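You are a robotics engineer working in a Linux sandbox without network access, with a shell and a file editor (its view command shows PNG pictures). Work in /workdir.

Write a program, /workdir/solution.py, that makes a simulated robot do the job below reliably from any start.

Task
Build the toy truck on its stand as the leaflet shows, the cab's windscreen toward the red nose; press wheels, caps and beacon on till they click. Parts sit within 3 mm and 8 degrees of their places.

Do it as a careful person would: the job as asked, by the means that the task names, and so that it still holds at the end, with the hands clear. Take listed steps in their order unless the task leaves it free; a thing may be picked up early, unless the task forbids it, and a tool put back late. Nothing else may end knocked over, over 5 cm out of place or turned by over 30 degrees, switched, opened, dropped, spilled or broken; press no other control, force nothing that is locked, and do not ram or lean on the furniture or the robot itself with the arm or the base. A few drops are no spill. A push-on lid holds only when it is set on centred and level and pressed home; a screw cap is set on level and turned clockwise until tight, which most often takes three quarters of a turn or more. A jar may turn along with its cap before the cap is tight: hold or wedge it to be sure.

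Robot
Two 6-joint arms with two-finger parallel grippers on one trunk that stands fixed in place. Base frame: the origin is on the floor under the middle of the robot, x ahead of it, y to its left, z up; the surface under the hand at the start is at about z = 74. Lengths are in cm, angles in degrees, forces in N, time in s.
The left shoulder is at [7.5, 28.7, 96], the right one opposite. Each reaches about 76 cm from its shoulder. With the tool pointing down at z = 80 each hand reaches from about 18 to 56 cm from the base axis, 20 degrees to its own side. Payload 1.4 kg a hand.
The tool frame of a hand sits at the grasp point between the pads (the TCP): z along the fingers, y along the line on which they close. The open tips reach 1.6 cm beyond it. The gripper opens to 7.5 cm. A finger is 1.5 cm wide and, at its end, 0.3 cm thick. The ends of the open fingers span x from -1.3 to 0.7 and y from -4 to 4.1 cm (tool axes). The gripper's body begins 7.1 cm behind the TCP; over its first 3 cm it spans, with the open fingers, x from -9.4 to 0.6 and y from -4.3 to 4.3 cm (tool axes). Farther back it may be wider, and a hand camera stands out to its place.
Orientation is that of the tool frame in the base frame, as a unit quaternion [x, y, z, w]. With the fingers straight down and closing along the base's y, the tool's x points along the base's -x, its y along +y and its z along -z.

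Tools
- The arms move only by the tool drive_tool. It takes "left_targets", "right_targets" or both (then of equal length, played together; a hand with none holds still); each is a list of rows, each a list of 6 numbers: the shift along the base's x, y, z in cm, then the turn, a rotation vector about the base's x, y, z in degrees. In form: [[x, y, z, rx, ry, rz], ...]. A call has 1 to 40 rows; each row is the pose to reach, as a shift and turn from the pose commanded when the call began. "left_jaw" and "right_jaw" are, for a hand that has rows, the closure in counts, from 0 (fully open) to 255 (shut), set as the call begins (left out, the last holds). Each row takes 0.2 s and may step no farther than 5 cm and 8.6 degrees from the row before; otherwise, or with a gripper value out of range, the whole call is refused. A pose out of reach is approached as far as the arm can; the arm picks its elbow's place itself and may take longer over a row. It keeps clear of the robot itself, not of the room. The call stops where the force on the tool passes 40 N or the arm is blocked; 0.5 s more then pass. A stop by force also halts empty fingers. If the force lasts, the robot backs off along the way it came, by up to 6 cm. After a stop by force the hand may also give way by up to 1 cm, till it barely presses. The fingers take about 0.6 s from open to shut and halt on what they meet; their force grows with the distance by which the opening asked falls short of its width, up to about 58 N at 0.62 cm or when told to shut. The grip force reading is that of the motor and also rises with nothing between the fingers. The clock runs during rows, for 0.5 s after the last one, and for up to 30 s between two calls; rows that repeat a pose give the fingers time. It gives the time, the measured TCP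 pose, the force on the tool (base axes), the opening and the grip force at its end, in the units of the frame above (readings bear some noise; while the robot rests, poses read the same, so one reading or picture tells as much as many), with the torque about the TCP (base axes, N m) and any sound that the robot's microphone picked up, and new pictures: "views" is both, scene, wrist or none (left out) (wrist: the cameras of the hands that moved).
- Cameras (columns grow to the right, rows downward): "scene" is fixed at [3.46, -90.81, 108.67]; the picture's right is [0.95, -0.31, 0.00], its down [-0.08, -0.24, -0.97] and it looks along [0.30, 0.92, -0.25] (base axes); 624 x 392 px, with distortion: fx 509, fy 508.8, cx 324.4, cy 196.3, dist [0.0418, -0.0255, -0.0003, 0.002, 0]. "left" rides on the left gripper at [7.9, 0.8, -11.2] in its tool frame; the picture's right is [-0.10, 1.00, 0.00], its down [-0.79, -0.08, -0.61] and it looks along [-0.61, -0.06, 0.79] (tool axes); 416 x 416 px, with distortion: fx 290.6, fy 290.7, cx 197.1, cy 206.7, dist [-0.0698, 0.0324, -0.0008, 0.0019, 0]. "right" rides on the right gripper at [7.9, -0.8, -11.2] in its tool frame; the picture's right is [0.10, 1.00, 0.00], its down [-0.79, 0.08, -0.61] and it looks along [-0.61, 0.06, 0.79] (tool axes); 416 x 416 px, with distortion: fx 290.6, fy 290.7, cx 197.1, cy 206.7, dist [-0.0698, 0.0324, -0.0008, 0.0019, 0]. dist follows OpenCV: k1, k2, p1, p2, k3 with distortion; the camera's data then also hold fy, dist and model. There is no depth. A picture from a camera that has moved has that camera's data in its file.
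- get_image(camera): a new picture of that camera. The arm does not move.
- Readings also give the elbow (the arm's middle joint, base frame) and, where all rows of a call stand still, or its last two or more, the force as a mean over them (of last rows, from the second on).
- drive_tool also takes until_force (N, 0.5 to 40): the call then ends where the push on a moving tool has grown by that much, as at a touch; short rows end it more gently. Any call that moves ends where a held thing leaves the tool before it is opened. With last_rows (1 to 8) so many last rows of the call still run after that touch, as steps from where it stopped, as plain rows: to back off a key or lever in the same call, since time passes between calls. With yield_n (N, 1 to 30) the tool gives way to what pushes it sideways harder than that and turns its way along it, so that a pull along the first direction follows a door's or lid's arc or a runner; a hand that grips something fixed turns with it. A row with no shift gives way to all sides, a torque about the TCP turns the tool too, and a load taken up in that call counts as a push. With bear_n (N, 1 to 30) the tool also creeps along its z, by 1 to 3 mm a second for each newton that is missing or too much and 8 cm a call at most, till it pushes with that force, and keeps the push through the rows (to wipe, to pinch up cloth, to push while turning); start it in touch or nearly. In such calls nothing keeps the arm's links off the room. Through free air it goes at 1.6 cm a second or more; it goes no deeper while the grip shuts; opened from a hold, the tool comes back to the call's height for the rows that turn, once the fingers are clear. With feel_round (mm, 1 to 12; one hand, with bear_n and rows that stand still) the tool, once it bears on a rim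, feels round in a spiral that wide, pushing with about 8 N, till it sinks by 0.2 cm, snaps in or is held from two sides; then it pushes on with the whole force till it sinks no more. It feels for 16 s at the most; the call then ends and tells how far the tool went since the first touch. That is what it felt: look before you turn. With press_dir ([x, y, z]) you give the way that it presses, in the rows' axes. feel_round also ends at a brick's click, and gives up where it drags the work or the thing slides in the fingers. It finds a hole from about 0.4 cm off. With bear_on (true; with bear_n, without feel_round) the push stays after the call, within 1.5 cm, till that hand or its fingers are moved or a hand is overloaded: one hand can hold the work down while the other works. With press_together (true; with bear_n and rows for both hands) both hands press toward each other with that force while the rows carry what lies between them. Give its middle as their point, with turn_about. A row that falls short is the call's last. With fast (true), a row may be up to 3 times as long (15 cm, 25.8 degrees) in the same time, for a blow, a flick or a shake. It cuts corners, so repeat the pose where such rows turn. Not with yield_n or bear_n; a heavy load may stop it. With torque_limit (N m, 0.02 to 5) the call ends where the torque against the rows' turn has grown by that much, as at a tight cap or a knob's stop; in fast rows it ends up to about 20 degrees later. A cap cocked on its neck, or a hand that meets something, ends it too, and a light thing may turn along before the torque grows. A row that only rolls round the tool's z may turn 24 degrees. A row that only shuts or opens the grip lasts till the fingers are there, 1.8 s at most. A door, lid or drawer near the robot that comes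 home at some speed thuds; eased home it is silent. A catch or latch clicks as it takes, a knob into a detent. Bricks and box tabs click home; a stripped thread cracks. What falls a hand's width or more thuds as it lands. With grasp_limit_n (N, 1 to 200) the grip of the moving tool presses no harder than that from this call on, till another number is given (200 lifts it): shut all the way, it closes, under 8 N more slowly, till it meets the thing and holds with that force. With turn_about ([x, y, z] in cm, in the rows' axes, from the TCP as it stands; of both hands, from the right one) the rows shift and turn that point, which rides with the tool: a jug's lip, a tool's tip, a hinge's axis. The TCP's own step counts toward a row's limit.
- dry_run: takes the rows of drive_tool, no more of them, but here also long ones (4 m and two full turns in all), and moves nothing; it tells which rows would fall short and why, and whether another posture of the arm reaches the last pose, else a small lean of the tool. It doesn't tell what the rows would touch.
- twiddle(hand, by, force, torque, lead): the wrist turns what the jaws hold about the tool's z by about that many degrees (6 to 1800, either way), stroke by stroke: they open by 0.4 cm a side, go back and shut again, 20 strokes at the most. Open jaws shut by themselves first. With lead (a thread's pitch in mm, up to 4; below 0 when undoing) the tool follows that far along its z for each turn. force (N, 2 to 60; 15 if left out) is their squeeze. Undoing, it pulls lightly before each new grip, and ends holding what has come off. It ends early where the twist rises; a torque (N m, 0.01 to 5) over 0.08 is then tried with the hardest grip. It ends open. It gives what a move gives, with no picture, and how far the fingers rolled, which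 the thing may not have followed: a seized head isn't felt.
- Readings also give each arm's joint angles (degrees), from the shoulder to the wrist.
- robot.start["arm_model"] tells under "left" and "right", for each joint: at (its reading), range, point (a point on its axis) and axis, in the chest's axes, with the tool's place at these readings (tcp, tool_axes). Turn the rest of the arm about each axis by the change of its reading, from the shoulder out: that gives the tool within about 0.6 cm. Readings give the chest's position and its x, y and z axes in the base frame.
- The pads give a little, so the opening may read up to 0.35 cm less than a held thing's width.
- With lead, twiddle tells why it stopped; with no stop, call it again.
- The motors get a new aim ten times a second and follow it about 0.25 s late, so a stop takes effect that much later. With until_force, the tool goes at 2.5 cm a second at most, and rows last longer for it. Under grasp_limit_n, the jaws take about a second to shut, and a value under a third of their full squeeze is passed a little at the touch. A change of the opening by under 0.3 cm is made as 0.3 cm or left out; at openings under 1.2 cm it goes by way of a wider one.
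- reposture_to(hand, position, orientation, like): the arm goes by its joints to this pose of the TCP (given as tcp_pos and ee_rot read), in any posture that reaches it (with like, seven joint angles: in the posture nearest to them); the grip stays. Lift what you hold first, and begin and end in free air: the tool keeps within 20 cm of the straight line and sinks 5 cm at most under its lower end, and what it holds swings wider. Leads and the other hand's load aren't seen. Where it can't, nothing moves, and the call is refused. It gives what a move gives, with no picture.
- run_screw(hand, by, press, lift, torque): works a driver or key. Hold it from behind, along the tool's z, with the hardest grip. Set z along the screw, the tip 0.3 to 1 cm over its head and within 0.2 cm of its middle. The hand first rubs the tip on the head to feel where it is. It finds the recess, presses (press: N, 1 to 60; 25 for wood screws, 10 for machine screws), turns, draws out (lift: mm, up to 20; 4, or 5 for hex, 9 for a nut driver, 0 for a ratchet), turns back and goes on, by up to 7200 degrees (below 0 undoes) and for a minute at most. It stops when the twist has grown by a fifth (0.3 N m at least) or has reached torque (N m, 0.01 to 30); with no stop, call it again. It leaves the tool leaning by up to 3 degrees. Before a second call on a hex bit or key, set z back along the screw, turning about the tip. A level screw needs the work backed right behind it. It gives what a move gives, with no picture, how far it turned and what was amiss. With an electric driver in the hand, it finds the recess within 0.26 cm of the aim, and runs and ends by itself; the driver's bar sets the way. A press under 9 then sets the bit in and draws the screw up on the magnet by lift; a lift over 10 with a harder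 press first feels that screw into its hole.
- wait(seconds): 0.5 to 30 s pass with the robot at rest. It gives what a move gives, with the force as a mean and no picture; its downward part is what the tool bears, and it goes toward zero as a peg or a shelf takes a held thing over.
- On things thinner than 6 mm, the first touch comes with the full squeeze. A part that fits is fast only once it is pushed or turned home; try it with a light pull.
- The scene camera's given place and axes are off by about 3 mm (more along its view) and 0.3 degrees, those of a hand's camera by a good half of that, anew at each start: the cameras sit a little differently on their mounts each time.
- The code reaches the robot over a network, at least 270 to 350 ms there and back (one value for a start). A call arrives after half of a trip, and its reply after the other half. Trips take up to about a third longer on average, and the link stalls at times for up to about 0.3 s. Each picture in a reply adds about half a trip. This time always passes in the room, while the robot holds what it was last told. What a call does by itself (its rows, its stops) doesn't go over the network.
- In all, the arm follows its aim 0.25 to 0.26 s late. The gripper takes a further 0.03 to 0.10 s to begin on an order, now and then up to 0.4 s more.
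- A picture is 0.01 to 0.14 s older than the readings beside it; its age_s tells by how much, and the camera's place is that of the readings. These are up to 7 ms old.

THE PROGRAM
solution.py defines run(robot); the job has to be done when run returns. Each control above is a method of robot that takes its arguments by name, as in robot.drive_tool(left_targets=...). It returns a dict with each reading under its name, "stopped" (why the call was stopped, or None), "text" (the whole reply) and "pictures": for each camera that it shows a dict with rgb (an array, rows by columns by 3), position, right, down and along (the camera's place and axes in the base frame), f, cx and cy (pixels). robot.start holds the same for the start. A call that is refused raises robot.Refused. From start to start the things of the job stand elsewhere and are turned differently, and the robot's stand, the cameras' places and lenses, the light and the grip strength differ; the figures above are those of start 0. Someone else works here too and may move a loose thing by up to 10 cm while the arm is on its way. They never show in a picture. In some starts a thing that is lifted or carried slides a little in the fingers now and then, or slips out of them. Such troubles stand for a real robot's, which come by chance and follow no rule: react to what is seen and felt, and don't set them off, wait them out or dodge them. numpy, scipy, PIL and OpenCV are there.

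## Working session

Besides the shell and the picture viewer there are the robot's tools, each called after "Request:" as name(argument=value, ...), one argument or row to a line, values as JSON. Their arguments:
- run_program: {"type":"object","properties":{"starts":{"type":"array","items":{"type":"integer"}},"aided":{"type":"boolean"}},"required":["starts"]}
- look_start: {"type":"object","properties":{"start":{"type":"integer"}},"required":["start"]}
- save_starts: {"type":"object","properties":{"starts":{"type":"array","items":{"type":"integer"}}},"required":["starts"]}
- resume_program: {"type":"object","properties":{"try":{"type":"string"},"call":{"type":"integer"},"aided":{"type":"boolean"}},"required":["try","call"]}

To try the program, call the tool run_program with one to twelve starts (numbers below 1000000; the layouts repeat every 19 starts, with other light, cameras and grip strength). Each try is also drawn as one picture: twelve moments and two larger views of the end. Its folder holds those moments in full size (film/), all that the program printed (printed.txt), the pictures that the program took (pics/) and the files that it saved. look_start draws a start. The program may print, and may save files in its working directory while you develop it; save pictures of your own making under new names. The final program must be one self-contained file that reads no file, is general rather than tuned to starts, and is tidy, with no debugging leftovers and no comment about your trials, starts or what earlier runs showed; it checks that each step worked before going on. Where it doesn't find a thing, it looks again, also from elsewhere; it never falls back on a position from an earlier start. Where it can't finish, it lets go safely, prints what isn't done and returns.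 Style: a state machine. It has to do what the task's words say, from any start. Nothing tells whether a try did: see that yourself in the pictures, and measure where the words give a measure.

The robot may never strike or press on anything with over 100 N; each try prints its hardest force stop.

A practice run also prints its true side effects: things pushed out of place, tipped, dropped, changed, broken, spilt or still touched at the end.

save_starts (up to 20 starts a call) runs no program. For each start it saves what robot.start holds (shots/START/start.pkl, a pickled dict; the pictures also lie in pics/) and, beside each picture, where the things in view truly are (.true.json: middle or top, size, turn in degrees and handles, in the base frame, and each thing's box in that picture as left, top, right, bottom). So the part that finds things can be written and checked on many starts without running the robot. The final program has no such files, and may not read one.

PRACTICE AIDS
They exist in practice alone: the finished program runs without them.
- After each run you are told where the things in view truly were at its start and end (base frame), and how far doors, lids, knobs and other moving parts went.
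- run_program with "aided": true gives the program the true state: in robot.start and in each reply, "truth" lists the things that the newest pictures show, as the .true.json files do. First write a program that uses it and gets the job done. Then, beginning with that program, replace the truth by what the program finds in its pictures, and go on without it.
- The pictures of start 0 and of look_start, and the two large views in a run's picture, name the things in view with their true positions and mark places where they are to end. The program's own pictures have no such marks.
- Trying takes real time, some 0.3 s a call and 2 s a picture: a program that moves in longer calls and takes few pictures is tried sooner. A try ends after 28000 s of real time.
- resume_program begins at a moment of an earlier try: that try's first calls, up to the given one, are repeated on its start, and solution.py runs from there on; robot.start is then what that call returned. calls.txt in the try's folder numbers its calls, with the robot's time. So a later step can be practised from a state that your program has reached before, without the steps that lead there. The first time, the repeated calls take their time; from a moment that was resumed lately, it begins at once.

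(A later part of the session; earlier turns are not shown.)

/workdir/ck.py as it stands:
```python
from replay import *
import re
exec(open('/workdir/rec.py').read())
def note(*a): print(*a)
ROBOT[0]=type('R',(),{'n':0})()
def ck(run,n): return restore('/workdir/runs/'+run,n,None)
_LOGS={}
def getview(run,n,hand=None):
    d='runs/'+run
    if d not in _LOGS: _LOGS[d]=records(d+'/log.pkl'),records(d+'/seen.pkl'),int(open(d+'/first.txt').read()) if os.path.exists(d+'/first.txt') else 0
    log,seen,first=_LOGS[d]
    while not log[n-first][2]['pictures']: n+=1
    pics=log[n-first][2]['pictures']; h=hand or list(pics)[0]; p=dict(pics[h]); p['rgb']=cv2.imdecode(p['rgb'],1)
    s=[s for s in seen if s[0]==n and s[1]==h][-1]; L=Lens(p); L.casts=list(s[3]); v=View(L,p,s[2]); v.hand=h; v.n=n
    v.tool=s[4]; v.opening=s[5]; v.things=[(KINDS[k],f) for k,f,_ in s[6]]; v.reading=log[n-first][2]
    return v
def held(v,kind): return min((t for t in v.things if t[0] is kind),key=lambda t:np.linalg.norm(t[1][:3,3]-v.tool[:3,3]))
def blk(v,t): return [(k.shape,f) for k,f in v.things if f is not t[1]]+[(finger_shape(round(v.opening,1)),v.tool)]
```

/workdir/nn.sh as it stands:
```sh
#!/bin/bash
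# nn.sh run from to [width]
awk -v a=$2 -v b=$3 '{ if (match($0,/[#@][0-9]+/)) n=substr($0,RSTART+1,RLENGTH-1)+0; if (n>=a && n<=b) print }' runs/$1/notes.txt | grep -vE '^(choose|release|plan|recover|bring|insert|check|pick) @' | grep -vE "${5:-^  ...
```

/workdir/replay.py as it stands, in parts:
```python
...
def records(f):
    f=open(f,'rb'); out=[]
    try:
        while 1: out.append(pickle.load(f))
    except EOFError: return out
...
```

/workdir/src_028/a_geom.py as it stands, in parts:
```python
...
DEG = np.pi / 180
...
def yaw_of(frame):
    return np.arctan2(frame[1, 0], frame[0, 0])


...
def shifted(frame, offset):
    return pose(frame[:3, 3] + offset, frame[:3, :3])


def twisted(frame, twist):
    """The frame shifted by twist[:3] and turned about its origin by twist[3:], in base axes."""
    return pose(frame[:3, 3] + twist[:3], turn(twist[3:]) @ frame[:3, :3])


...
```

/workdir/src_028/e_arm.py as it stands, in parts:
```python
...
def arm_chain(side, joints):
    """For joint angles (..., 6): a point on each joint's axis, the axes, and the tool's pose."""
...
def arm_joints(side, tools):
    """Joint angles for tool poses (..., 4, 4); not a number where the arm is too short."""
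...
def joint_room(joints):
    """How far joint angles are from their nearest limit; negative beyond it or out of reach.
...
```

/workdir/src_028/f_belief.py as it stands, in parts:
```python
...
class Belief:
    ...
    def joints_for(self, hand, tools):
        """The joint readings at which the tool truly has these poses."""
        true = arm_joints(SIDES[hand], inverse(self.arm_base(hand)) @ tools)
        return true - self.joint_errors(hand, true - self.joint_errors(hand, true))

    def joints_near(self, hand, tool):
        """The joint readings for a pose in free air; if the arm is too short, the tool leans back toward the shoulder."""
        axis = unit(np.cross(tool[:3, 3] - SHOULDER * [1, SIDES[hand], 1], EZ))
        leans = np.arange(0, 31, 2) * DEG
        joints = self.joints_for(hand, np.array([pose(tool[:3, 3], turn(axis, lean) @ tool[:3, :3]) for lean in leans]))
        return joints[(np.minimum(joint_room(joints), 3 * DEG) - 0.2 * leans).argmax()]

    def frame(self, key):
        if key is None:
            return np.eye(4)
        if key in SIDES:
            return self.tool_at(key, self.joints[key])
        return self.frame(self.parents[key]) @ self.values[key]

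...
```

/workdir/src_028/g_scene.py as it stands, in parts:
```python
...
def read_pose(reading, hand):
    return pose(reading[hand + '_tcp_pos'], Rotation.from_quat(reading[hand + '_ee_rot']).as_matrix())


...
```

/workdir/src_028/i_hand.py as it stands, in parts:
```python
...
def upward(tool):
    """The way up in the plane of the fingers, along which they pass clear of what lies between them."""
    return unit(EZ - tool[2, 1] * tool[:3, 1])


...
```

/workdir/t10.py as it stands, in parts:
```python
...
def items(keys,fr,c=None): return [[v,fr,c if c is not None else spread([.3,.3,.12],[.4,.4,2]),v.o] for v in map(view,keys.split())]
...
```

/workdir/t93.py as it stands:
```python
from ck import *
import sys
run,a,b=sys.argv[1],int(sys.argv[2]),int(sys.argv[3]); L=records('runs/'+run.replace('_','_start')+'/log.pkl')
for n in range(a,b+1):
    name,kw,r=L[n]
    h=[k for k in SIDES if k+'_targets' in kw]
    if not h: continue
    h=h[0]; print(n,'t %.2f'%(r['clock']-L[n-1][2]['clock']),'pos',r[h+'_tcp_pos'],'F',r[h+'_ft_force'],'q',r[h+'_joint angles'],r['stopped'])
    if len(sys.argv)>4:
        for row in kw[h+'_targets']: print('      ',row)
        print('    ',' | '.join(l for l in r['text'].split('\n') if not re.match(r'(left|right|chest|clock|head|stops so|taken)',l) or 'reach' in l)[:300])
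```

View /workdir/v/a.png

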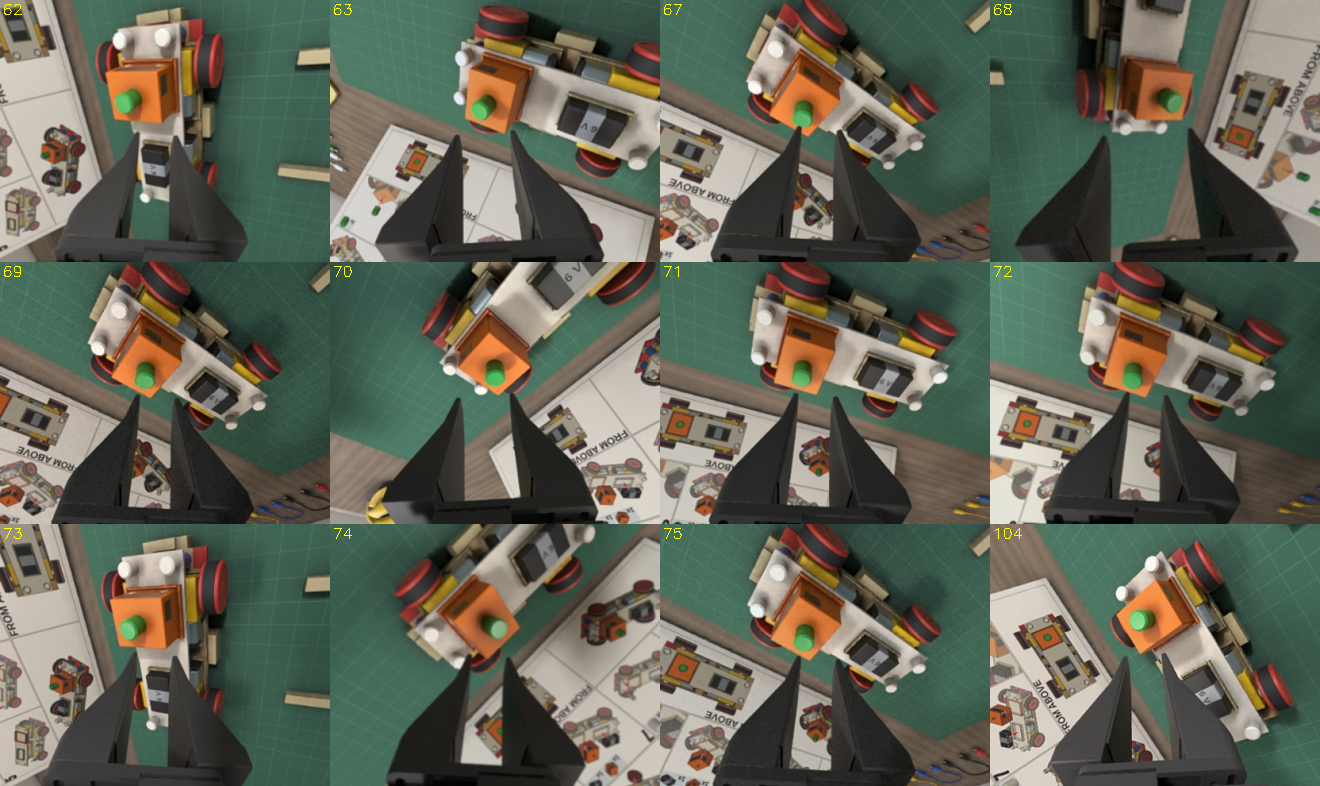

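```bash
cd /workdir && ./nn.sh 028_start71 185 250 150 | cut -c1-150 | head -60; grep -n "stop=" runs/028_start71/notes.txt
```

```text
 I jaws #186 3.81 57.2 heard: snap
 I verdict #188 wheel True 0.8183573
 I sits wheel #188 off [0.01 -0.01 0.01] ang 0.4 F [-0. 1. 1.] w 4.90 
study @188 wheel right
 move wheel right w 4.2 cost 4.8 z [0.58 0.4 -0.71] [-0. 0.71 -0.71] from [45.5 18.7 75.9] to [32.2 -35.3 77.3] rest
 I jaws #195 4.06 57.4 
put_down @197 wheel right
study @201 wheel right
 move wheel right w 4.2 cost 1.0 z [0. -0.17 -0.99] [0.16 0.26 -0.95] from [32. -35. 77.2] to [52.6 -1.9 78.2] seat
 I jaws #206 4.06 56.6 
 relocate #209 motor cha:9,28/6/9! sta:71,92/24/2 mot:61,88/74/3 mot:17,39/3/3! whe:54,97/31/0
 SETBACK @209 bring: the motor may have left its place
put_down @210 wheel right
 I adv #212 off [-32.77 -6.95 -20.03] ang 89.6 F [1. 2. -2.] w 4.06 
 I verdict #215 motor False 0.81850505
 I verdict #216 motor False 0.76874644
 SETBACK @216 check: the motor does not sit in its place
study @217 motor right
 move motor right w 1.86 cost 3.9 z [-0.3 0.34 -0.89] [-0. 0.34 -0.94] from [50.3 -4.1 78.4] to [50.4 -4. 78.2] seat
 I jaws #222 0.0 43.2 
 #223 drive_tool stop=stopped in row 1 (right hand): the force on the tool passed its limit at 40 N (the readings are from after the stop); the comman
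 SETBACK @223 pick: the fingers missed the motor
 #224 drive_tool stop=stopped in row 5 (right hand): the force on the tool passed its limit at 40 N (the readings are from after the stop); the comman
study @224 motor right
 move motor right w 6.3 cost 6.7 z [0.76 0.01 -0.65] [0.81 -0.14 -0.57] from [50.2 -4. 78.3] to [39.9 6.7 76.5] rest
 I jaws #230 6.21 56.9 
put_down @232 motor right
study @236 motor right
 move motor right w 1.86 cost 1.8 z [0.03 0.17 -0.99] [0. 0.17 -0.99] from [39.9 6.6 76.2] to [50.3 -3.9 78.2] seat
 I jaws #243 1.79 56.9 
 I mouth motor #248 off [-0.01 0.04 0.86] ang [0. -0.2 0.3] F [-2. 4. 0.] w 1.79 
 I adv #249 off [-0.06 0.05 0.24] ang [0.1 -0.2 0.4] F [-1. 2. -0.] w 1.79 
 I adv #250 off [-0.07 0.05 0.18] ang [0.1 -0.2 0.4] F [-0. 0. 1.] w 1.79 
 I in #250 off [-0.07 0.05 0.18] ang [0.1 -0.2 0.4] F [-0. 0. 1.] w 1.79 
306:  #223 drive_tool stop=stopped in row 1 (right hand): the force on the tool passed its limit at 40 N (the readings are from after the stop); the commanded pose is now the measured one
309:  #224 drive_tool stop=stopped in row 5 (right hand): the force on the tool passed its limit at 40 N (the readings are from after the stop); the commanded pose is now the measured one
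```

```bash
cd /workdir && export OMP_NUM_THREADS=1 OPENBLAS_NUM_THREADS=1; python3 - <<'E'
from replay import *
L=records('runs/028_start71/log.pkl'); last=None
for n in list(range(165,256)):
    r=L[n][2]; tr=r.get('truth') or []; tr=tr.get('things',[]) if isinstance(tr,dict) else tr
    m=[(x['centre'],x.get('turn_deg',x.get('turned',[v for k,v in x.items() if 'turn' in k or 'yaw' in k]))) for x in tr if x['name']=='drive motor' and x['centre'][0]>47.5 and x['centre'][1]>-8]
    if m and m!=last or 220<=n<=225: print(n,m,r['right_tcp_pos'],r['right_ft_force'],r['right_grip_width'])
    if m: last=m
E
./nn.sh 028_start71 172 188 150 | cut -c1-150; python3 show.py 028_start71 4 1 - 184 188 +209 +215 +217 +219 +220 +224
```

```text
165 [([51.2, -4.3, 78.2], [-90.0])] [25.91, -43.85, 102.57] [-0.3, 0.6, 0.0] 2.4
186 [([51.2, -4.3, 78.2], [-89.0])] [51.61, -14.05, 79.84] [-0.4, 1.1, 1.3] 3.81
209 [([51.1, -4.3, 78.2], [-89.0])] [54.42, -1.79, 82.33] [-6.2, -3.3, 0.0] 4.06
220 [([51.1, -4.3, 78.2], [-89.0])] [53.26, -3.0, 81.95] [-5.9, -1.9, -1.8] 3.07
221 [([51.1, -4.2, 78.2], [-91.0])] [54.79, -2.42, 80.28] [-33.9, -9.4, -4.0] 3.07
222 [([51.1, -4.2, 78.2], [-91.0])] [54.74, -2.4, 80.27] [0.8, 0.6, -3.6] 0.0
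223 [([51.0, -4.3, 78.2], [-90.0])] [55.15, -2.46, 79.33] [-0.9, -1.0, -3.3] 2.56
224 [([51.0, -4.3, 78.2], [-90.0])] [55.31, -2.45, 79.72] [-6.4, -2.6, -5.0] 2.56
225 [([51.0, -4.3, 78.2], [-90.0])] [49.73, -5.94, 86.55] [3.4, 1.3, -0.7] 2.56
230 [([51.0, -4.2, 78.2], [-91.0])] [48.56, -3.14, 80.98] [0.0, -0.2, 2.3] 6.21
232 [([51.1, -4.0, 81.3], [-90.0])] [48.79, -3.12, 84.2] [-0.3, 0.9, -1.7] 6.21
246 [([51.1, -4.5, 81.3], [-88.0])] [50.72, -2.84, 83.46] [6.3, 3.4, -1.0] 1.79
247 [([51.3, -4.2, 79.2], [-88.0])] [50.87, -2.67, 81.34] [2.4, 1.7, 0.5] 1.79
248 [([51.2, -4.2, 79.1], [-88.0])] [50.67, -2.61, 81.29] [4.2, 2.5, 0.2] 1.79
249 [([51.2, -4.2, 78.5], [-88.0])] [50.7, -2.61, 80.65] [2.2, 0.7, -0.2] 1.79
251 [([51.1, -4.2, 78.2], [-88.0])] [50.84, -2.5, 80.5] [-4.8, -3.2, 0.3] 2.4
252 [([51.2, -4.2, 78.2], [-88.0])] [50.97, -2.34, 83.76] [1.4, 0.9, -1.1] 2.4
 I jaws #172 4.06 57.2 
 I mouth wheel #178 off [-0. 0.05 1.15] ang 0.2 F [-0. 1. 0.] w 4.06 
 I adv #179 off [-0.02 0.05 0.49] ang 0.7 F [-1. 0. 5.] w 4.06 
 I adv #180 off [-0.03 -0.01 0.13] ang 0.6 F [-1. 1. 5.] w 4.06 
 I in #180 off [-0.03 -0.01 0.13] ang 0.6 F [-1. 1. 5.] w 4.06 
 I verdict #182 wheel True 0.7485766
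 I sits wheel #182 off [-0.01 0.02 0.18] ang 1.5 F [-1. 3. 0.] w 4.77 
squeeze @182 wheel right
 I jaws #186 3.81 57.2 heard: snap
 I verdict #188 wheel True 0.8183573
 I sits wheel #188 off [0.01 -0.01 0.01] ang 0.4 F [-0. 1. 1.] w 4.90 
study @188 wheel right
```

View /workdir/v/a.png

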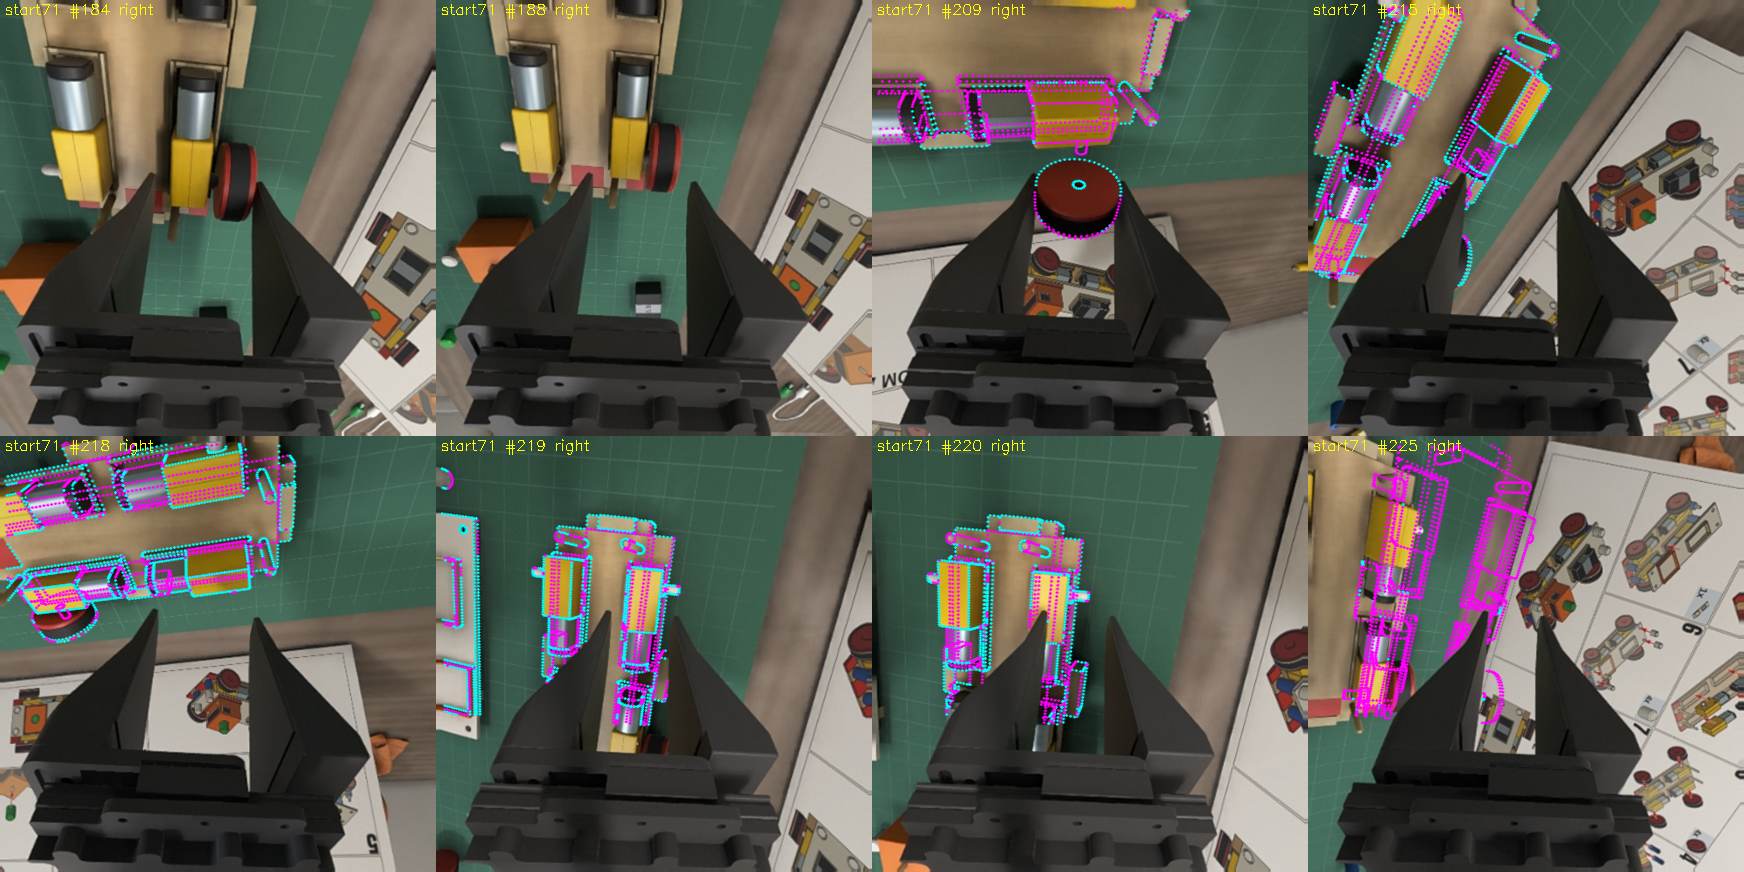

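```bash
cd /workdir && export OMP_NUM_THREADS=1 OPENBLAS_NUM_THREADS=1; python3 t93.py 028_71 207 226 | cut -c1-150; ./nn.sh 028_start71 207 227 150 XXXX | grep -E "^ #[0-9]+ r" | cut -c1-130; python3 - <<'E'
from ck import *
L=records('runs/028_start71/log.pkl')
for n in (219,220,221,222,223): print(n,np.array(L[n][1]['right_targets'])[[0,-1]].tolist(),len(L[n][1]['right_targets']),L[n][2]['right_ft_torque'],[l for l in L[n][2]['text'].split('\n') if 'reach' in l])
job,_=ck('028_start71',218); sc=job.scene; print(sc.frame(sc.leaflet)[:3,3] if sc.leaflet else None)
S={s[0]:s for s in records('runs/028_start71/seen.pkl')}
for n in (188,207,209,210,215,216,217,218,219,220,225,226):
    if n in S:
        s=S[n]; print(n,'tool',s[4][:3,3],s[4][:3,0],[ (k,f[:3,3].round(2),round(yaw_of(f)/DEG,1)) for k,f,_ in s[6] if k=='chassis' or k=='motor' and f[0,3]>47.5 and f[1,3]>-8])
E
```

```text
 #207 r whe:60,97/29/1 spa:90,99/61/0 bea:84,99/68/0 cap:64,79/17/1 cap:88,100/9/0
 #208 r whe:66,97/39/0 spa:87,98/61/1 spa:87,98/36/0 cap:69,99/33/0 cap:19,49/3/0!
 #209 r cha:9,28/6/9! sta:71,92/24/2 mot:18,34/17/8! mot:17,39/3/3! whe:54,97/31/0
 #211 r whe:65,97/38/0 cab:89,100/10/1 spa:89,98/63/0 bea:38,100/5/0! cap:70,85/16/2 cap:65,96/46/1
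 #214 r whe:72,98/44/6 spa:83,97/58/0 spa:85,93/31/0 bea:84,100/89/0 cap:68,98/48/1 cap:19,72/3/0!
 #215 r cha:57,83/61/2 sta:57,91/23/2 mot:60,87/72/5 mot:53,84/40/1 mot:51,66/41/3 mot:19,73/1/0! whe:51,96/9/0
 #216 r cha:41,72/56/1 sta:64,78/28/1 mot:63,83/75/1 mot:51,80/46/2 mot:55,69/6/1 dec:83,100/14/0 whe:78,97/24/1
 #218 r cha:57,84/88/6 sta:54,90/35/0 mot:36,60/20/2! mot:63,75/60/1 mot:64,88/53/2 whe:45,87/16/0 mot:63,76/78/1
 #219 r cha:53,77/67/7 sta:60,89/45/1 mot:55,75/70/5 mot:72,98/63/1 mot:42,83/12/1 dec:76,93/84/4 cap:50,66/8/1
 #220 r cha:55,83/65/3 sta:66,95/54/1 mot:61,80/61/4 mot:45,89/4/0! mot:67,90/59/1
 #225 r NOGRID cha:4,18/5/2! sta:9,37/6/1! mot:11,32/14/2! mot:8,28/9/18! mot:2,9/2/5! mot:1,6/0/0! whe:2,16/0/9!
 #226 r cha:27,58/43/32! sta:62,73/42/4 mot:61,84/73/0 mot:40,57/16/0 mot:18,35/18/10! mot:60,79/73/9
 #227 r cha:41,58/40/10 sta:66,77/14/0 mot:58,77/52/5 mot:58,75/8/6 mot:59,79/48/32 mot:48,78/20/5 whe:24,73/4/1!
219 [[-0.246, -0.003, -0.315, 1.551, 1.958, -2.368], [1.265, -1.125, -1.796, 21.95, 36.473, -72.362]] 26 [0.0, 0.0, 0.01] []
220 [[-0.3, 0.042, -0.799, -0.689, 1.651, 0.194], [-0.527, 0.057, -2.013, -1.633, 3.737, 0.001]] 6 [0.2, -0.5, 0.02] []
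221 [[0.045, -0.05, -0.637, -0.923, 0.082, 0.179], [-0.879, -0.255, -1.384, -2.396, 3.068, 0.27]] 6 [0.44, -1.18, 0.0] []
222 [[0.0, 0.0, 0.0, 0.0, 0.0, 0.0], [0.0, 0.0, 0.0, 0.0, 0.0, 0.0]] 3 [0.39, -1.11, 0.02] []
223 [[0.0, 0.0, 0.0, 0.0, 0.0, 0.0], [0.0, 0.0, 0.0, 0.0, 0.0, 0.0]] 3 [0.01, -0.01, 0.0] []
[ 63.39 -13.17  74.31]
188 tool [ 51.18 -14.28  83.59] [-0.01  1.    0.02] [('chassis', array([47.7 , -8.19, 77.12]), np.float64(-89.7)), ('motor', array([50.33, -4.03, 78.17]), np.float64(90.5))]
207 tool [ 31.95 -34.82  77.99] [-0.01  0.98 -0.17] [('chassis', array([47.73, -8.19, 77.12]), np.float64(-89.7)), ('motor', array([50.35, -4.03, 78.17]), np.float64(90.5))]
209 tool [53.38 -2.86 81.35] [-0.99  0.03 -0.11] [('chassis', array([47.73, -8.2 , 77.12]), np.float64(-89.7)), ('motor', array([50.35, -4.04, 78.17]), np.float64(90.5))]
215 tool [50.33 -6.26 83.26] [-0.51  0.86 -0.  ] [('chassis', array([47.72, -8.2 , 77.12]), np.float64(-89.7)), ('motor', array([50.38, -4.06, 78.38]), np.float64(90.9))]
216 tool [50.1  -3.11 83.51] [-0.26 -0.95 -0.17] [('chassis', array([47.73, -8.2 , 77.12]), np.float64(-89.7)), ('motor', array([50.33, -4.05, 78.43]), np.float64(91.0))]
218 tool [50.07 -3.39 84.99] [-0.96  0.25 -0.15] [('chassis', array([47.73, -8.2 , 77.12]), np.float64(-89.6)), ('motor', array([50.33, -4.06, 78.44]), np.float64(90.9))]
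219 tool [51.61 -4.16 83.18] [0.06 0.93 0.36] [('chassis', array([47.74, -8.2 , 77.1 ]), np.float64(-89.6)), ('motor', array([50.35, -4.04, 78.4 ]), np.float64(91.1))]
220 tool [52.72 -3.79 81.18] [0.06 0.92 0.38] [('chassis', array([47.74, -8.21, 77.1 ]), np.float64(-89.6)), ('motor', array([50.35, -4.04, 78.38]), np.float64(91.0))]
225 tool [49.02 -6.64 85.13] [-0.33  0.93  0.16] [('chassis', array([47.74, -8.21, 77.1 ]), np.float64(-89.6)), ('motor', array([50.35, -4.04, 78.38]), np.float64(91.0))]
226 tool [52.66 -7.8  83.7 ] [-0.78  0.45  0.44] [('chassis', array([47.74, -8.2 , 77.1 ]), np.float64(-89.5)), ('motor', array([50.19, -3.97, 78.31]), np.float64(89.6))]Traceback (most recent call last):
  File "/workdir/t93.py", line 8, in <module>
    h=h[0]; print(n,'t %.2f'%(r['clock']-L[n-1][2]['clock']),'pos',r[h+'_tcp_pos'],'F',r[h+'_ft_force'],'q',r[h+'_joint angles'],r['stopped'])
                                         ~~~~~~~~~^^^^^^^^^
KeyError: 'clock'
```

```bash
cd /workdir && export OMP_NUM_THREADS=1 OPENBLAS_NUM_THREADS=1; python3 - <<'E'
from ck import *
L=records('runs/028_start71/log.pkl')
for n in list(range(208,211))+list(range(218,227)):
    r=L[n][2]
    if 'right_tcp_pos' in r: print(n,r['clock'],r['right_tcp_pos'],r['right_ft_force'],r['right_joint angles'],(arm_joints(-1,read_pose(r,'right'))/DEG).round(1))
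print([ (j['range']) for j in L[0][2]['arm_model']['right']['joints']] if 'joints' in L[0][2]['arm_model']['right'] else L[0][2]['arm_model']['right'])
E
cat src/e_arm.py
```

```text
208 661.2 [32.07, -35.66, 81.39] [0.1, 0.8, -2.2] [-15.5, 8.3, 0.0, 135.5, 29.4, 99.1, 71.8] [-15.5   8.4 135.5  29.4  99.1  71.8]
209 667.3 [54.42, -1.79, 82.33] [-6.2, -3.3, 0.0] [25.2, 70.3, 0.0, 31.4, 59.5, 79.3, 25.1] [25.2 70.3 31.5 59.4 79.3 25.1]
210 670.4 [53.99, -2.0, 84.5] [5.8, 2.7, -0.6] [25.0, 68.0, 0.0, 31.1, 62.2, 78.9, 24.9] [25.1 68.1 31.1 62.2 78.9 24.9]
218 706.1 [50.6, -2.59, 85.58] [3.6, 2.1, -0.1] [30.2, 63.1, 0.0, 35.9, 69.4, 95.9, 42.2] [30.2 63.1 36.  69.4 95.9 42.2]
219 714.5 [51.92, -3.81, 83.85] [-2.2, -0.6, -0.8] [17.6, 68.1, 0.0, 39.1, 75.8, 64.0, 104.6] [ 17.6  67.8  39.6  75.5  64.  104.6]
220 717.1 [53.26, -3.0, 81.95] [-5.9, -1.9, -1.8] [17.9, 73.6, 0.0, 32.7, 74.8, 63.6, 105.2] [ 17.9  73.3  33.2  74.5  63.6 105.2]
221 719.7 [54.79, -2.42, 80.28] [-33.9, -9.4, -4.0] [18.3, 77.3, 0.0, 28.5, 71.8, 64.8, 105.3] [ 18.2  77.6  28.   72.1  64.8 105.3]
222 721.4 [54.74, -2.4, 80.27] [0.8, 0.6, -3.6] [18.4, 77.5, 0.0, 28.0, 72.4, 65.3, 105.9] [ 18.4  77.6  27.9  72.5  65.2 105.9]
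223 722.6 [55.15, -2.46, 79.33] [-0.9, -1.0, -3.3] [18.3, 78.0, 0.0, 29.0, 70.0, 65.4, 106.5] [ 18.3  77.9  29.4  69.8  65.4 106.5]
224 724.6 [55.31, -2.45, 79.72] [-6.4, -2.6, -5.0] [18.3, 78.0, 0.0, 28.3, 70.5, 65.6, 106.5] [ 18.2  77.6  29.   70.   65.4 106.6]
225 727.5 [49.73, -5.94, 86.55] [3.4, 1.3, -0.7] [20.9, 30.4, 0.0, 103.1, 15.3, 81.4, 92.7] [ 20.9  30.3 103.2  15.2  81.3  92.8]
226 733.0 [53.01, -7.81, 83.99] [-6.4, -0.5, -0.1] [10.7, 66.5, 0.0, 46.6, 59.8, 50.5, 46.6] [10.7 66.4 46.9 59.6 50.5 46.7]
{'at': [26.11, 7.19, 0.0, 96.53, 76.01, 89.77, 25.89], 'range': [[-148.0, 173.0], [-88.0, 118.0], [0.0, 0.0], [2.0, 175.0], [-88.0, 88.0], [2.0, 178.0], [-118.0, 118.0]], 'point': [[6.0, -30.0, -4.09], [7.79, -29.12, 0.0], [7.79, -29.12, 0.0], [10.76, -27.66, 26.19], [33.41, -16.56, 26.21], [36.99, -14.81, 18.83], [33.45, -16.53, 15.28]], 'axis': [[0.0, 0.0, 1.0], [-0.4401, 0.8979, 0.0], [0.0, 0.0, 0.0], [-0.4401, 0.8979, 0.0], [-0.4401, 0.8979, 0.0], [-0.8979, -0.4401, -0.0048], [0.0025, 0.0057, -1.0]], 'slides': [False, False, False, False, False, False, False], 'tcp': [29.09, -16.47, 2.17], 'tool_axes': [[-1.0, -0.0038, -0.0025], [-0.0039, 1.0, 0.0057], [0.0025, 0.0057, -1.0]]}

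# ---------------------------------------------------------------- the arms

SIDES = {'left': 1, 'right': -1}
DOWN = np.diag([-1.0, 1.0, -1.0])
SHOULDER = np.array([6.0, 30.0, 96.0])
SHOULDER_OUT, UPPER_ARM, FOREARM, ELBOW_OUT, WRIST_LINK = 2.0, 26.4, 24.5, 6.0, 7.41
WRIST_TO_TCP = np.array([4.4, 0.0, 16.62])
JOINT_RANGE = np.array([[-148, 173], [-88, 77], [24, 175], [-88, 88], [2, 178], [-118, 118]]) * DEG


def axis_turns(axis, angles):
    """Rotations about one of the three axes, for any number of angles."""
    angles = np.asarray(angles, float)
    result = np.zeros(angles.shape + (3, 3))
    i, j = (axis + 1) % 3, (axis + 2) % 3
    result[..., axis, axis] = 1
    result[..., i, i] = result[..., j, j] = np.cos(angles)
    result[..., j, i] = np.sin(angles)
    result[..., i, j] = -result[..., j, i]
    return result


def arm_chain(side, joints):
    """For joint angles (..., 6): a point on each joint's axis, the axes, and the tool's pose."""
    joints = np.asarray(joints, float)
    links = [(SHOULDER * [1, side, 1], 2, -side, 0), ([SHOULDER_OUT, 0, 0], 1, 1, 0), ([0, 0, UPPER_ARM], 1, 1, 0),
             ([-ELBOW_OUT, 0, FOREARM], 1, 1, 0), ([0, 0, WRIST_LINK], 0, -side, np.pi / 2), ([0, 0, 0], 2, -side, 0)]
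    place, rotation = np.zeros(joints.shape[:-1] + (3,)), np.eye(3)
    points, axes = [], []
    for index, (offset, axis, sense, zero) in enumerate(links):
        place = place + rotation @ np.asarray(offset, float)
        rotation = rotation @ axis_turns(axis, sense * (joints[..., index] - zero))
        points.append(place)
        axes.append(sense * rotation[..., axis])
    tool = np.zeros(joints.shape[:-1] + (4, 4))
    tool[..., :3, :3], tool[..., :3, 3], tool[..., 3, 3] = rotation, place + rotation @ WRIST_TO_TCP, 1
    return np.stack(points, axis=-2), np.stack(axes, axis=-2), tool


def arm_joints(side, tools):
    """Joint angles for tool poses (..., 4, 4); not a number where the arm is too short."""
    rotation = tools[..., :3, :3]
    wrist = tools[..., :3, 3] - rotation @ WRIST_TO_TCP - SHOULDER * [1, side, 1]
    heading = np.arctan2(wrist[..., 1], wrist[..., 0])
    local = axis_turns(2, -heading) @ rotation
    pitch = np.arctan2(local[..., 0, 2], local[..., 2, 2]) % (2 * np.pi)
    local = axis_turns(1, -pitch) @ local
    out = np.hypot(wrist[..., 0], wrist[..., 1]) - SHOULDER_OUT - WRIST_LINK * np.sin(pitch)
    up = wrist[..., 2] - WRIST_LINK * np.cos(pitch)
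    lower = np.hypot(FOREARM, ELBOW_OUT)
    cosine = (out ** 2 + up ** 2 - UPPER_ARM ** 2 - lower ** 2) / (2 * UPPER_ARM * lower)
    bend = np.arccos(np.where(np.abs(cosine) <= 1, cosine, np.nan))
    shoulder = np.arctan2(out, up) - np.arctan2(lower * np.sin(bend), UPPER_ARM + lower * np.cos(bend))
    elbow = bend + np.arctan2(ELBOW_OUT, FOREARM)
    return np.stack([-side * heading, shoulder, elbow, pitch - shoulder - elbow,
                     np.pi / 2 - side * np.arctan2(-local[..., 1, 2], local[..., 2, 2]),
                     -side * np.arctan2(-local[..., 0, 1], local[..., 0, 0])], axis=-1)


def joint_room(joints):
    """How far joint angles are from their nearest limit; negative beyond it or out of reach.

    A nearly straight elbow turns far for little way, so there 6 degrees stand for each cm of reach that is left.
    """
    room = np.minimum(joints - JOINT_RANGE[:, 0], JOINT_RANGE[:, 1] - joints).min(axis=-1)
    straight = np.arctan2(ELBOW_OUT, FOREARM)
    left = (UPPER_ARM + FOREARM) * (np.cos((JOINT_RANGE[2, 0] - straight) / 2) - np.cos((joints[..., 2] - straight) / 2))
    return np.nan_to_num(np.minimum(room, 6 * DEG * left), nan=-1.0)


def joint_loads(side, joints):
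    """The arm's own weight as a torque (N m) on each joint."""
    points, axes, tool = arm_chain(side, joints)
    loads = np.zeros(np.shape(joints))
    centres = [(points[..., k, :] + points[..., k + 1, :]) / 2 for k in (1, 2, 3)]
    centres += [tool[..., :3, 3] + tool[..., :3, :3] @ [-4.4, 0, back] for back in (-15, -8)]
    for link, (mass, centre) in enumerate(zip((1.3, 1.0, 0.45, 0.4, 0.7), centres), start=2):
        arms = centre[..., None, :] - points[..., :link, :]
        loads[..., :link] += 0.0981 * mass * (np.cross(arms, -EZ) * axes[..., :link, :]).sum(axis=-1)
    return loads
```

```bash
cd /workdir && export OMP_NUM_THREADS=1 OPENBLAS_NUM_THREADS=1; python3 - <<'E'
from ck import *
L=records('runs/028_start71/log.pkl')
job,st=ck('028_start71',218); sc=job.scene; m=job.move; h=job.hands['right']; print(st)
T=m.source@m.grasp; up=upward(T)
for u in (3.5,2.0,1.3,0.6,0):
    q=sc.belief.joints_for('right',shifted(T,u*up)); qn=sc.belief.joints_near('right',shifted(T,u*up)); print(u,shifted(T,u*up)[:3,3],(q/DEG).round(1),(qn/DEG).round(1),round(float(joint_room(q)/DEG),1),arm_chain(-1,qn)[2][:3,3])
C=h.command
for n in range(219,225):
    rows=np.array(L[n][1]['right_targets']); C0=C
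    for r in rows[-6:]:
        A=twisted(C0,r*[1,1,1,DEG,DEG,DEG]); print('  ',n,A[:3,3],(arm_joints(-1,A)/DEG).round(1))
    R=read_pose(L[n][2],'right'); print(n,'read',R[:3,3],(arm_joints(-1,R)/DEG).round(1)); C=A
    if n==221: break
print(L[220][2]['text'][:900])
E
```

```text
pick
3.5 [51.98 -4.14 83.37] [nan nan nan nan nan nan] [ 17.7  68.9  37.3  76.9  64.1 105.2] -57.3 [52.08 -3.7  83.89]
2.0 [51.5  -4.15 81.95] [ 18.   75.3  27.8  83.7  64.8 105.7] [ 17.9  70.6  37.1  77.2  64.4 105.5] 1.1 [51.59 -3.7  82.41]
1.3 [51.28 -4.15 81.28] [ 18.1  73.7  32.4  80.6  64.7 105.8] [ 18.1  73.7  32.4  80.6  64.7 105.8] 2.8 [51.36 -3.7  81.7 ]
0.6 [51.06 -4.15 80.62] [ 18.2  72.7  36.1  78.   64.7 105.9] [ 18.2  72.7  36.1  78.   64.7 105.9] 4.3 [51.14 -3.7  81.03]
0 [50.87 -4.16 80.05] [ 18.2  72.   38.7  76.   64.7 105.9] [ 18.2  72.   38.7  76.   64.7 105.9] 5.0 [50.95 -3.7  80.46]
   219 [51.56 -3.25 83.92] [19.2 68.2 37.  76.  68.  97.3]
   219 [51.72 -3.39 83.91] [18.7 68.5 37.1 76.3 66.7 99.9]
   219 [51.9  -3.54 83.9 ] [ 18.2  68.7  37.2  76.6  65.4 102.5]
   219 [52.08 -3.7  83.89] [ 17.7  68.9  37.3  76.9  64.1 105.2]
   219 [52.08 -3.7  83.89] [ 17.7  68.9  37.3  76.9  64.1 105.2]
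   219 [52.08 -3.7  83.89] [ 17.7  68.9  37.3  76.9  64.1 105.2]
219 read [51.92 -3.81 83.85] [ 17.6  67.8  39.6  75.5  64.  104.6]
   220 [51.78 -3.66 83.09] [ 17.8  71.4  34.1  79.4  64.2 105.2]
   220 [51.65 -3.64 82.18] [ 18.   76.5  26.   84.5  64.4 105.5]
   220 [51.61 -3.64 82.06] [ 18.   76.   27.1  83.8  64.4 105.5]
   220 [51.58 -3.64 81.97] [ 18.   75.8  27.9  83.3  64.4 105.6]
   220 [51.55 -3.64 81.87] [ 18.   75.5  28.6  82.8  64.4 105.6]
   220 [51.55 -3.64 81.87] [ 18.   75.5  28.6  82.8  64.4 105.6]
220 read [53.26 -3.   81.95] [ 17.9  73.3  33.2  74.5  63.6 105.2]
   221 [51.6  -3.69 81.24] [ 18.1  77.2  26.3  83.8  65.3 105.7]
   221 [50.7  -3.9  80.56] [ 18.4  80.4  21.4  88.7  65.7 105.9]
   221 [50.69 -3.9  80.53] [ 18.4  80.3  21.7  88.4  65.7 105.9]
   221 [50.68 -3.9  80.51] [ 18.4  80.2  22.   88.3  65.7 105.9]
   221 [50.67 -3.9  80.49] [ 18.4  80.1  22.3  88.1  65.7 105.9]
   221 [50.67 -3.9  80.49] [ 18.4  80.1  22.3  88.1  65.7 105.9]
221 read [54.79 -2.42 80.28] [ 18.2  77.6  28.   72.1  64.8 105.3]
clock: 717.1
left_tcp_pos: [25.91, 43.91, 102.6]
left_ee_rot: [-0.298, 0.951, 0.026, 0.084]
left_ft_force: [0.0, 0.0, 0.1]
left_ft_torque: [0.04, 0.0, 0.01]
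left_grip_width: 4.77
left_finger_force: 0.2
left_joint angles: [-35.0, -5.1, 0.0, 98.0, 77.1, 89.9, -0.1]
left_elbow: [5.69, 29.78, 122.3]
right_tcp_pos: [53.26, -3.0, 81.95]
right_ee_rot: [0.674, 0.703, 0.101, -0.205]
right_ft_force: [-5.9, -1.9, -1.8]
right_ft_torque: [0.2, -0.5, 0.02]
right_grip_width: 3.07
right_finger_force: 0.0
right_joint angles: [17.9, 73.6, 0.0, 32.7, 74.8, 63.6, 105.2]
right_elbow: [32.01, -21.59, 103.5]
right joints allow a turn about the tool's z of: [10.0, -10.0]
chest position: [-0.0, -0.0, 96.01]
chest axes: [[1.0, 0.0, 0.0], [0.0, 1.0, 0.0], [0.0, 0.0, 1.0]]
```

```bash
cd /workdir && wc -l src/*.py && cat build.py && cat e2.py && cat src/e_arm.py
```

```text
   110 src/a_geom.py
   151 src/b_shapes.py
   203 src/c_parts.py
   396 src/d_vision.py
    81 src/e_arm.py
   173 src/f_belief.py
   621 src/g_scene.py
   201 src/h_room.py
   242 src/i_hand.py
   393 src/j_plan.py
   603 src/k_job.py
  3174 total
import glob,sys
src=''.join(open(f).read() for f in sorted(glob.glob('/workdir/src/*.py')))
for extra in sys.argv[1:]: src+='\n\n'+open(extra).read()
open('/workdir/solution.py','w').write(src); compile(src,'solution.py','exec'); print(len(src.splitlines()),'lines')
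def run(robot):
    if robot.start['clock']>5: start_job(robot,resume=('025_start43',673,'choose'),limit=730)
    else: start_job(robot,limit=950)

# ---------------------------------------------------------------- the arms

SIDES = {'left': 1, 'right': -1}
DOWN = np.diag([-1.0, 1.0, -1.0])
SHOULDER = np.array([6.0, 30.0, 96.0])
SHOULDER_OUT, UPPER_ARM, FOREARM, ELBOW_OUT, WRIST_LINK = 2.0, 26.4, 24.5, 6.0, 7.41
WRIST_TO_TCP = np.array([4.4, 0.0, 16.62])
JOINT_RANGE = np.array([[-148, 173], [-88, 77], [24, 175], [-88, 88], [2, 178], [-118, 118]]) * DEG


def axis_turns(axis, angles):
    """Rotations about one of the three axes, for any number of angles."""
    angles = np.asarray(angles, float)
    result = np.zeros(angles.shape + (3, 3))
    i, j = (axis + 1) % 3, (axis + 2) % 3
    result[..., axis, axis] = 1
    result[..., i, i] = result[..., j, j] = np.cos(angles)
    result[..., j, i] = np.sin(angles)
    result[..., i, j] = -result[..., j, i]
    return result


def arm_chain(side, joints):
    """For joint angles (..., 6): a point on each joint's axis, the axes, and the tool's pose."""
    joints = np.asarray(joints, float)
    links = [(SHOULDER * [1, side, 1], 2, -side, 0), ([SHOULDER_OUT, 0, 0], 1, 1, 0), ([0, 0, UPPER_ARM], 1, 1, 0),
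             ([-ELBOW_OUT, 0, FOREARM], 1, 1, 0), ([0, 0, WRIST_LINK], 0, -side, np.pi / 2), ([0, 0, 0], 2, -side, 0)]
    place, rotation = np.zeros(joints.shape[:-1] + (3,)), np.eye(3)
    points, axes = [], []
    for index, (offset, axis, sense, zero) in enumerate(links):
        place = place + rotation @ np.asarray(offset, float)
        rotation = rotation @ axis_turns(axis, sense * (joints[..., index] - zero))
        points.append(place)
        axes.append(sense * rotation[..., axis])
    tool = np.zeros(joints.shape[:-1] + (4, 4))
    tool[..., :3, :3], tool[..., :3, 3], tool[..., 3, 3] = rotation, place + rotation @ WRIST_TO_TCP, 1
    return np.stack(points, axis=-2), np.stack(axes, axis=-2), tool


def arm_joints(side, tools):
    """Joint angles for tool poses (..., 4, 4); not a number where the arm is too short."""
    rotation = tools[..., :3, :3]
    wrist = tools[..., :3, 3] - rotation @ WRIST_TO_TCP - SHOULDER * [1, side, 1]
    heading = np.arctan2(wrist[..., 1], wrist[..., 0])
    local = axis_turns(2, -heading) @ rotation
    pitch = np.arctan2(local[..., 0, 2], local[..., 2, 2]) % (2 * np.pi)
    local = axis_turns(1, -pitch) @ local
    out = np.hypot(wrist[..., 0], wrist[..., 1]) - SHOULDER_OUT - WRIST_LINK * np.sin(pitch)
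    up = wrist[..., 2] - WRIST_LINK * np.cos(pitch)
    lower = np.hypot(FOREARM, ELBOW_OUT)
    cosine = (out ** 2 + up ** 2 - UPPER_ARM ** 2 - lower ** 2) / (2 * UPPER_ARM * lower)
    bend = np.arccos(np.where(np.abs(cosine) <= 1, cosine, np.nan))
    shoulder = np.arctan2(out, up) - np.arctan2(lower * np.sin(bend), UPPER_ARM + lower * np.cos(bend))
    elbow = bend + np.arctan2(ELBOW_OUT, FOREARM)
    return np.stack([-side * heading, shoulder, elbow, pitch - shoulder - elbow,
                     np.pi / 2 - side * np.arctan2(-local[..., 1, 2], local[..., 2, 2]),
                     -side * np.arctan2(-local[..., 0, 1], local[..., 0, 0])], axis=-1)


def joint_room(joints):
    """How far joint angles are from their nearest limit; negative beyond it or out of reach.

    A nearly straight elbow turns far for little way, so there 6 degrees stand for each cm of reach that is left.
    """
    room = np.minimum(joints - JOINT_RANGE[:, 0], JOINT_RANGE[:, 1] - joints).min(axis=-1)
    straight = np.arctan2(ELBOW_OUT, FOREARM)
    left = (UPPER_ARM + FOREARM) * (np.cos((JOINT_RANGE[2, 0] - straight) / 2) - np.cos((joints[..., 2] - straight) / 2))
    return np.nan_to_num(np.minimum(room, 6 * DEG * left), nan=-1.0)


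def joint_loads(side, joints):
    """The arm's own weight as a torque (N m) on each joint."""
    points, axes, tool = arm_chain(side, joints)
    loads = np.zeros(np.shape(joints))
    centres = [(points[..., k, :] + points[..., k + 1, :]) / 2 for k in (1, 2, 3)]
    centres += [tool[..., :3, 3] + tool[..., :3, :3] @ [-4.4, 0, back] for back in (-15, -8)]
    for link, (mass, centre) in enumerate(zip((1.3, 1.0, 0.45, 0.4, 0.7), centres), start=2):
        arms = centre[..., None, :] - points[..., :link, :]
        loads[..., :link] += 0.0981 * mass * (np.cross(arms, -EZ) * axes[..., :link, :]).sum(axis=-1)
    return loads
```

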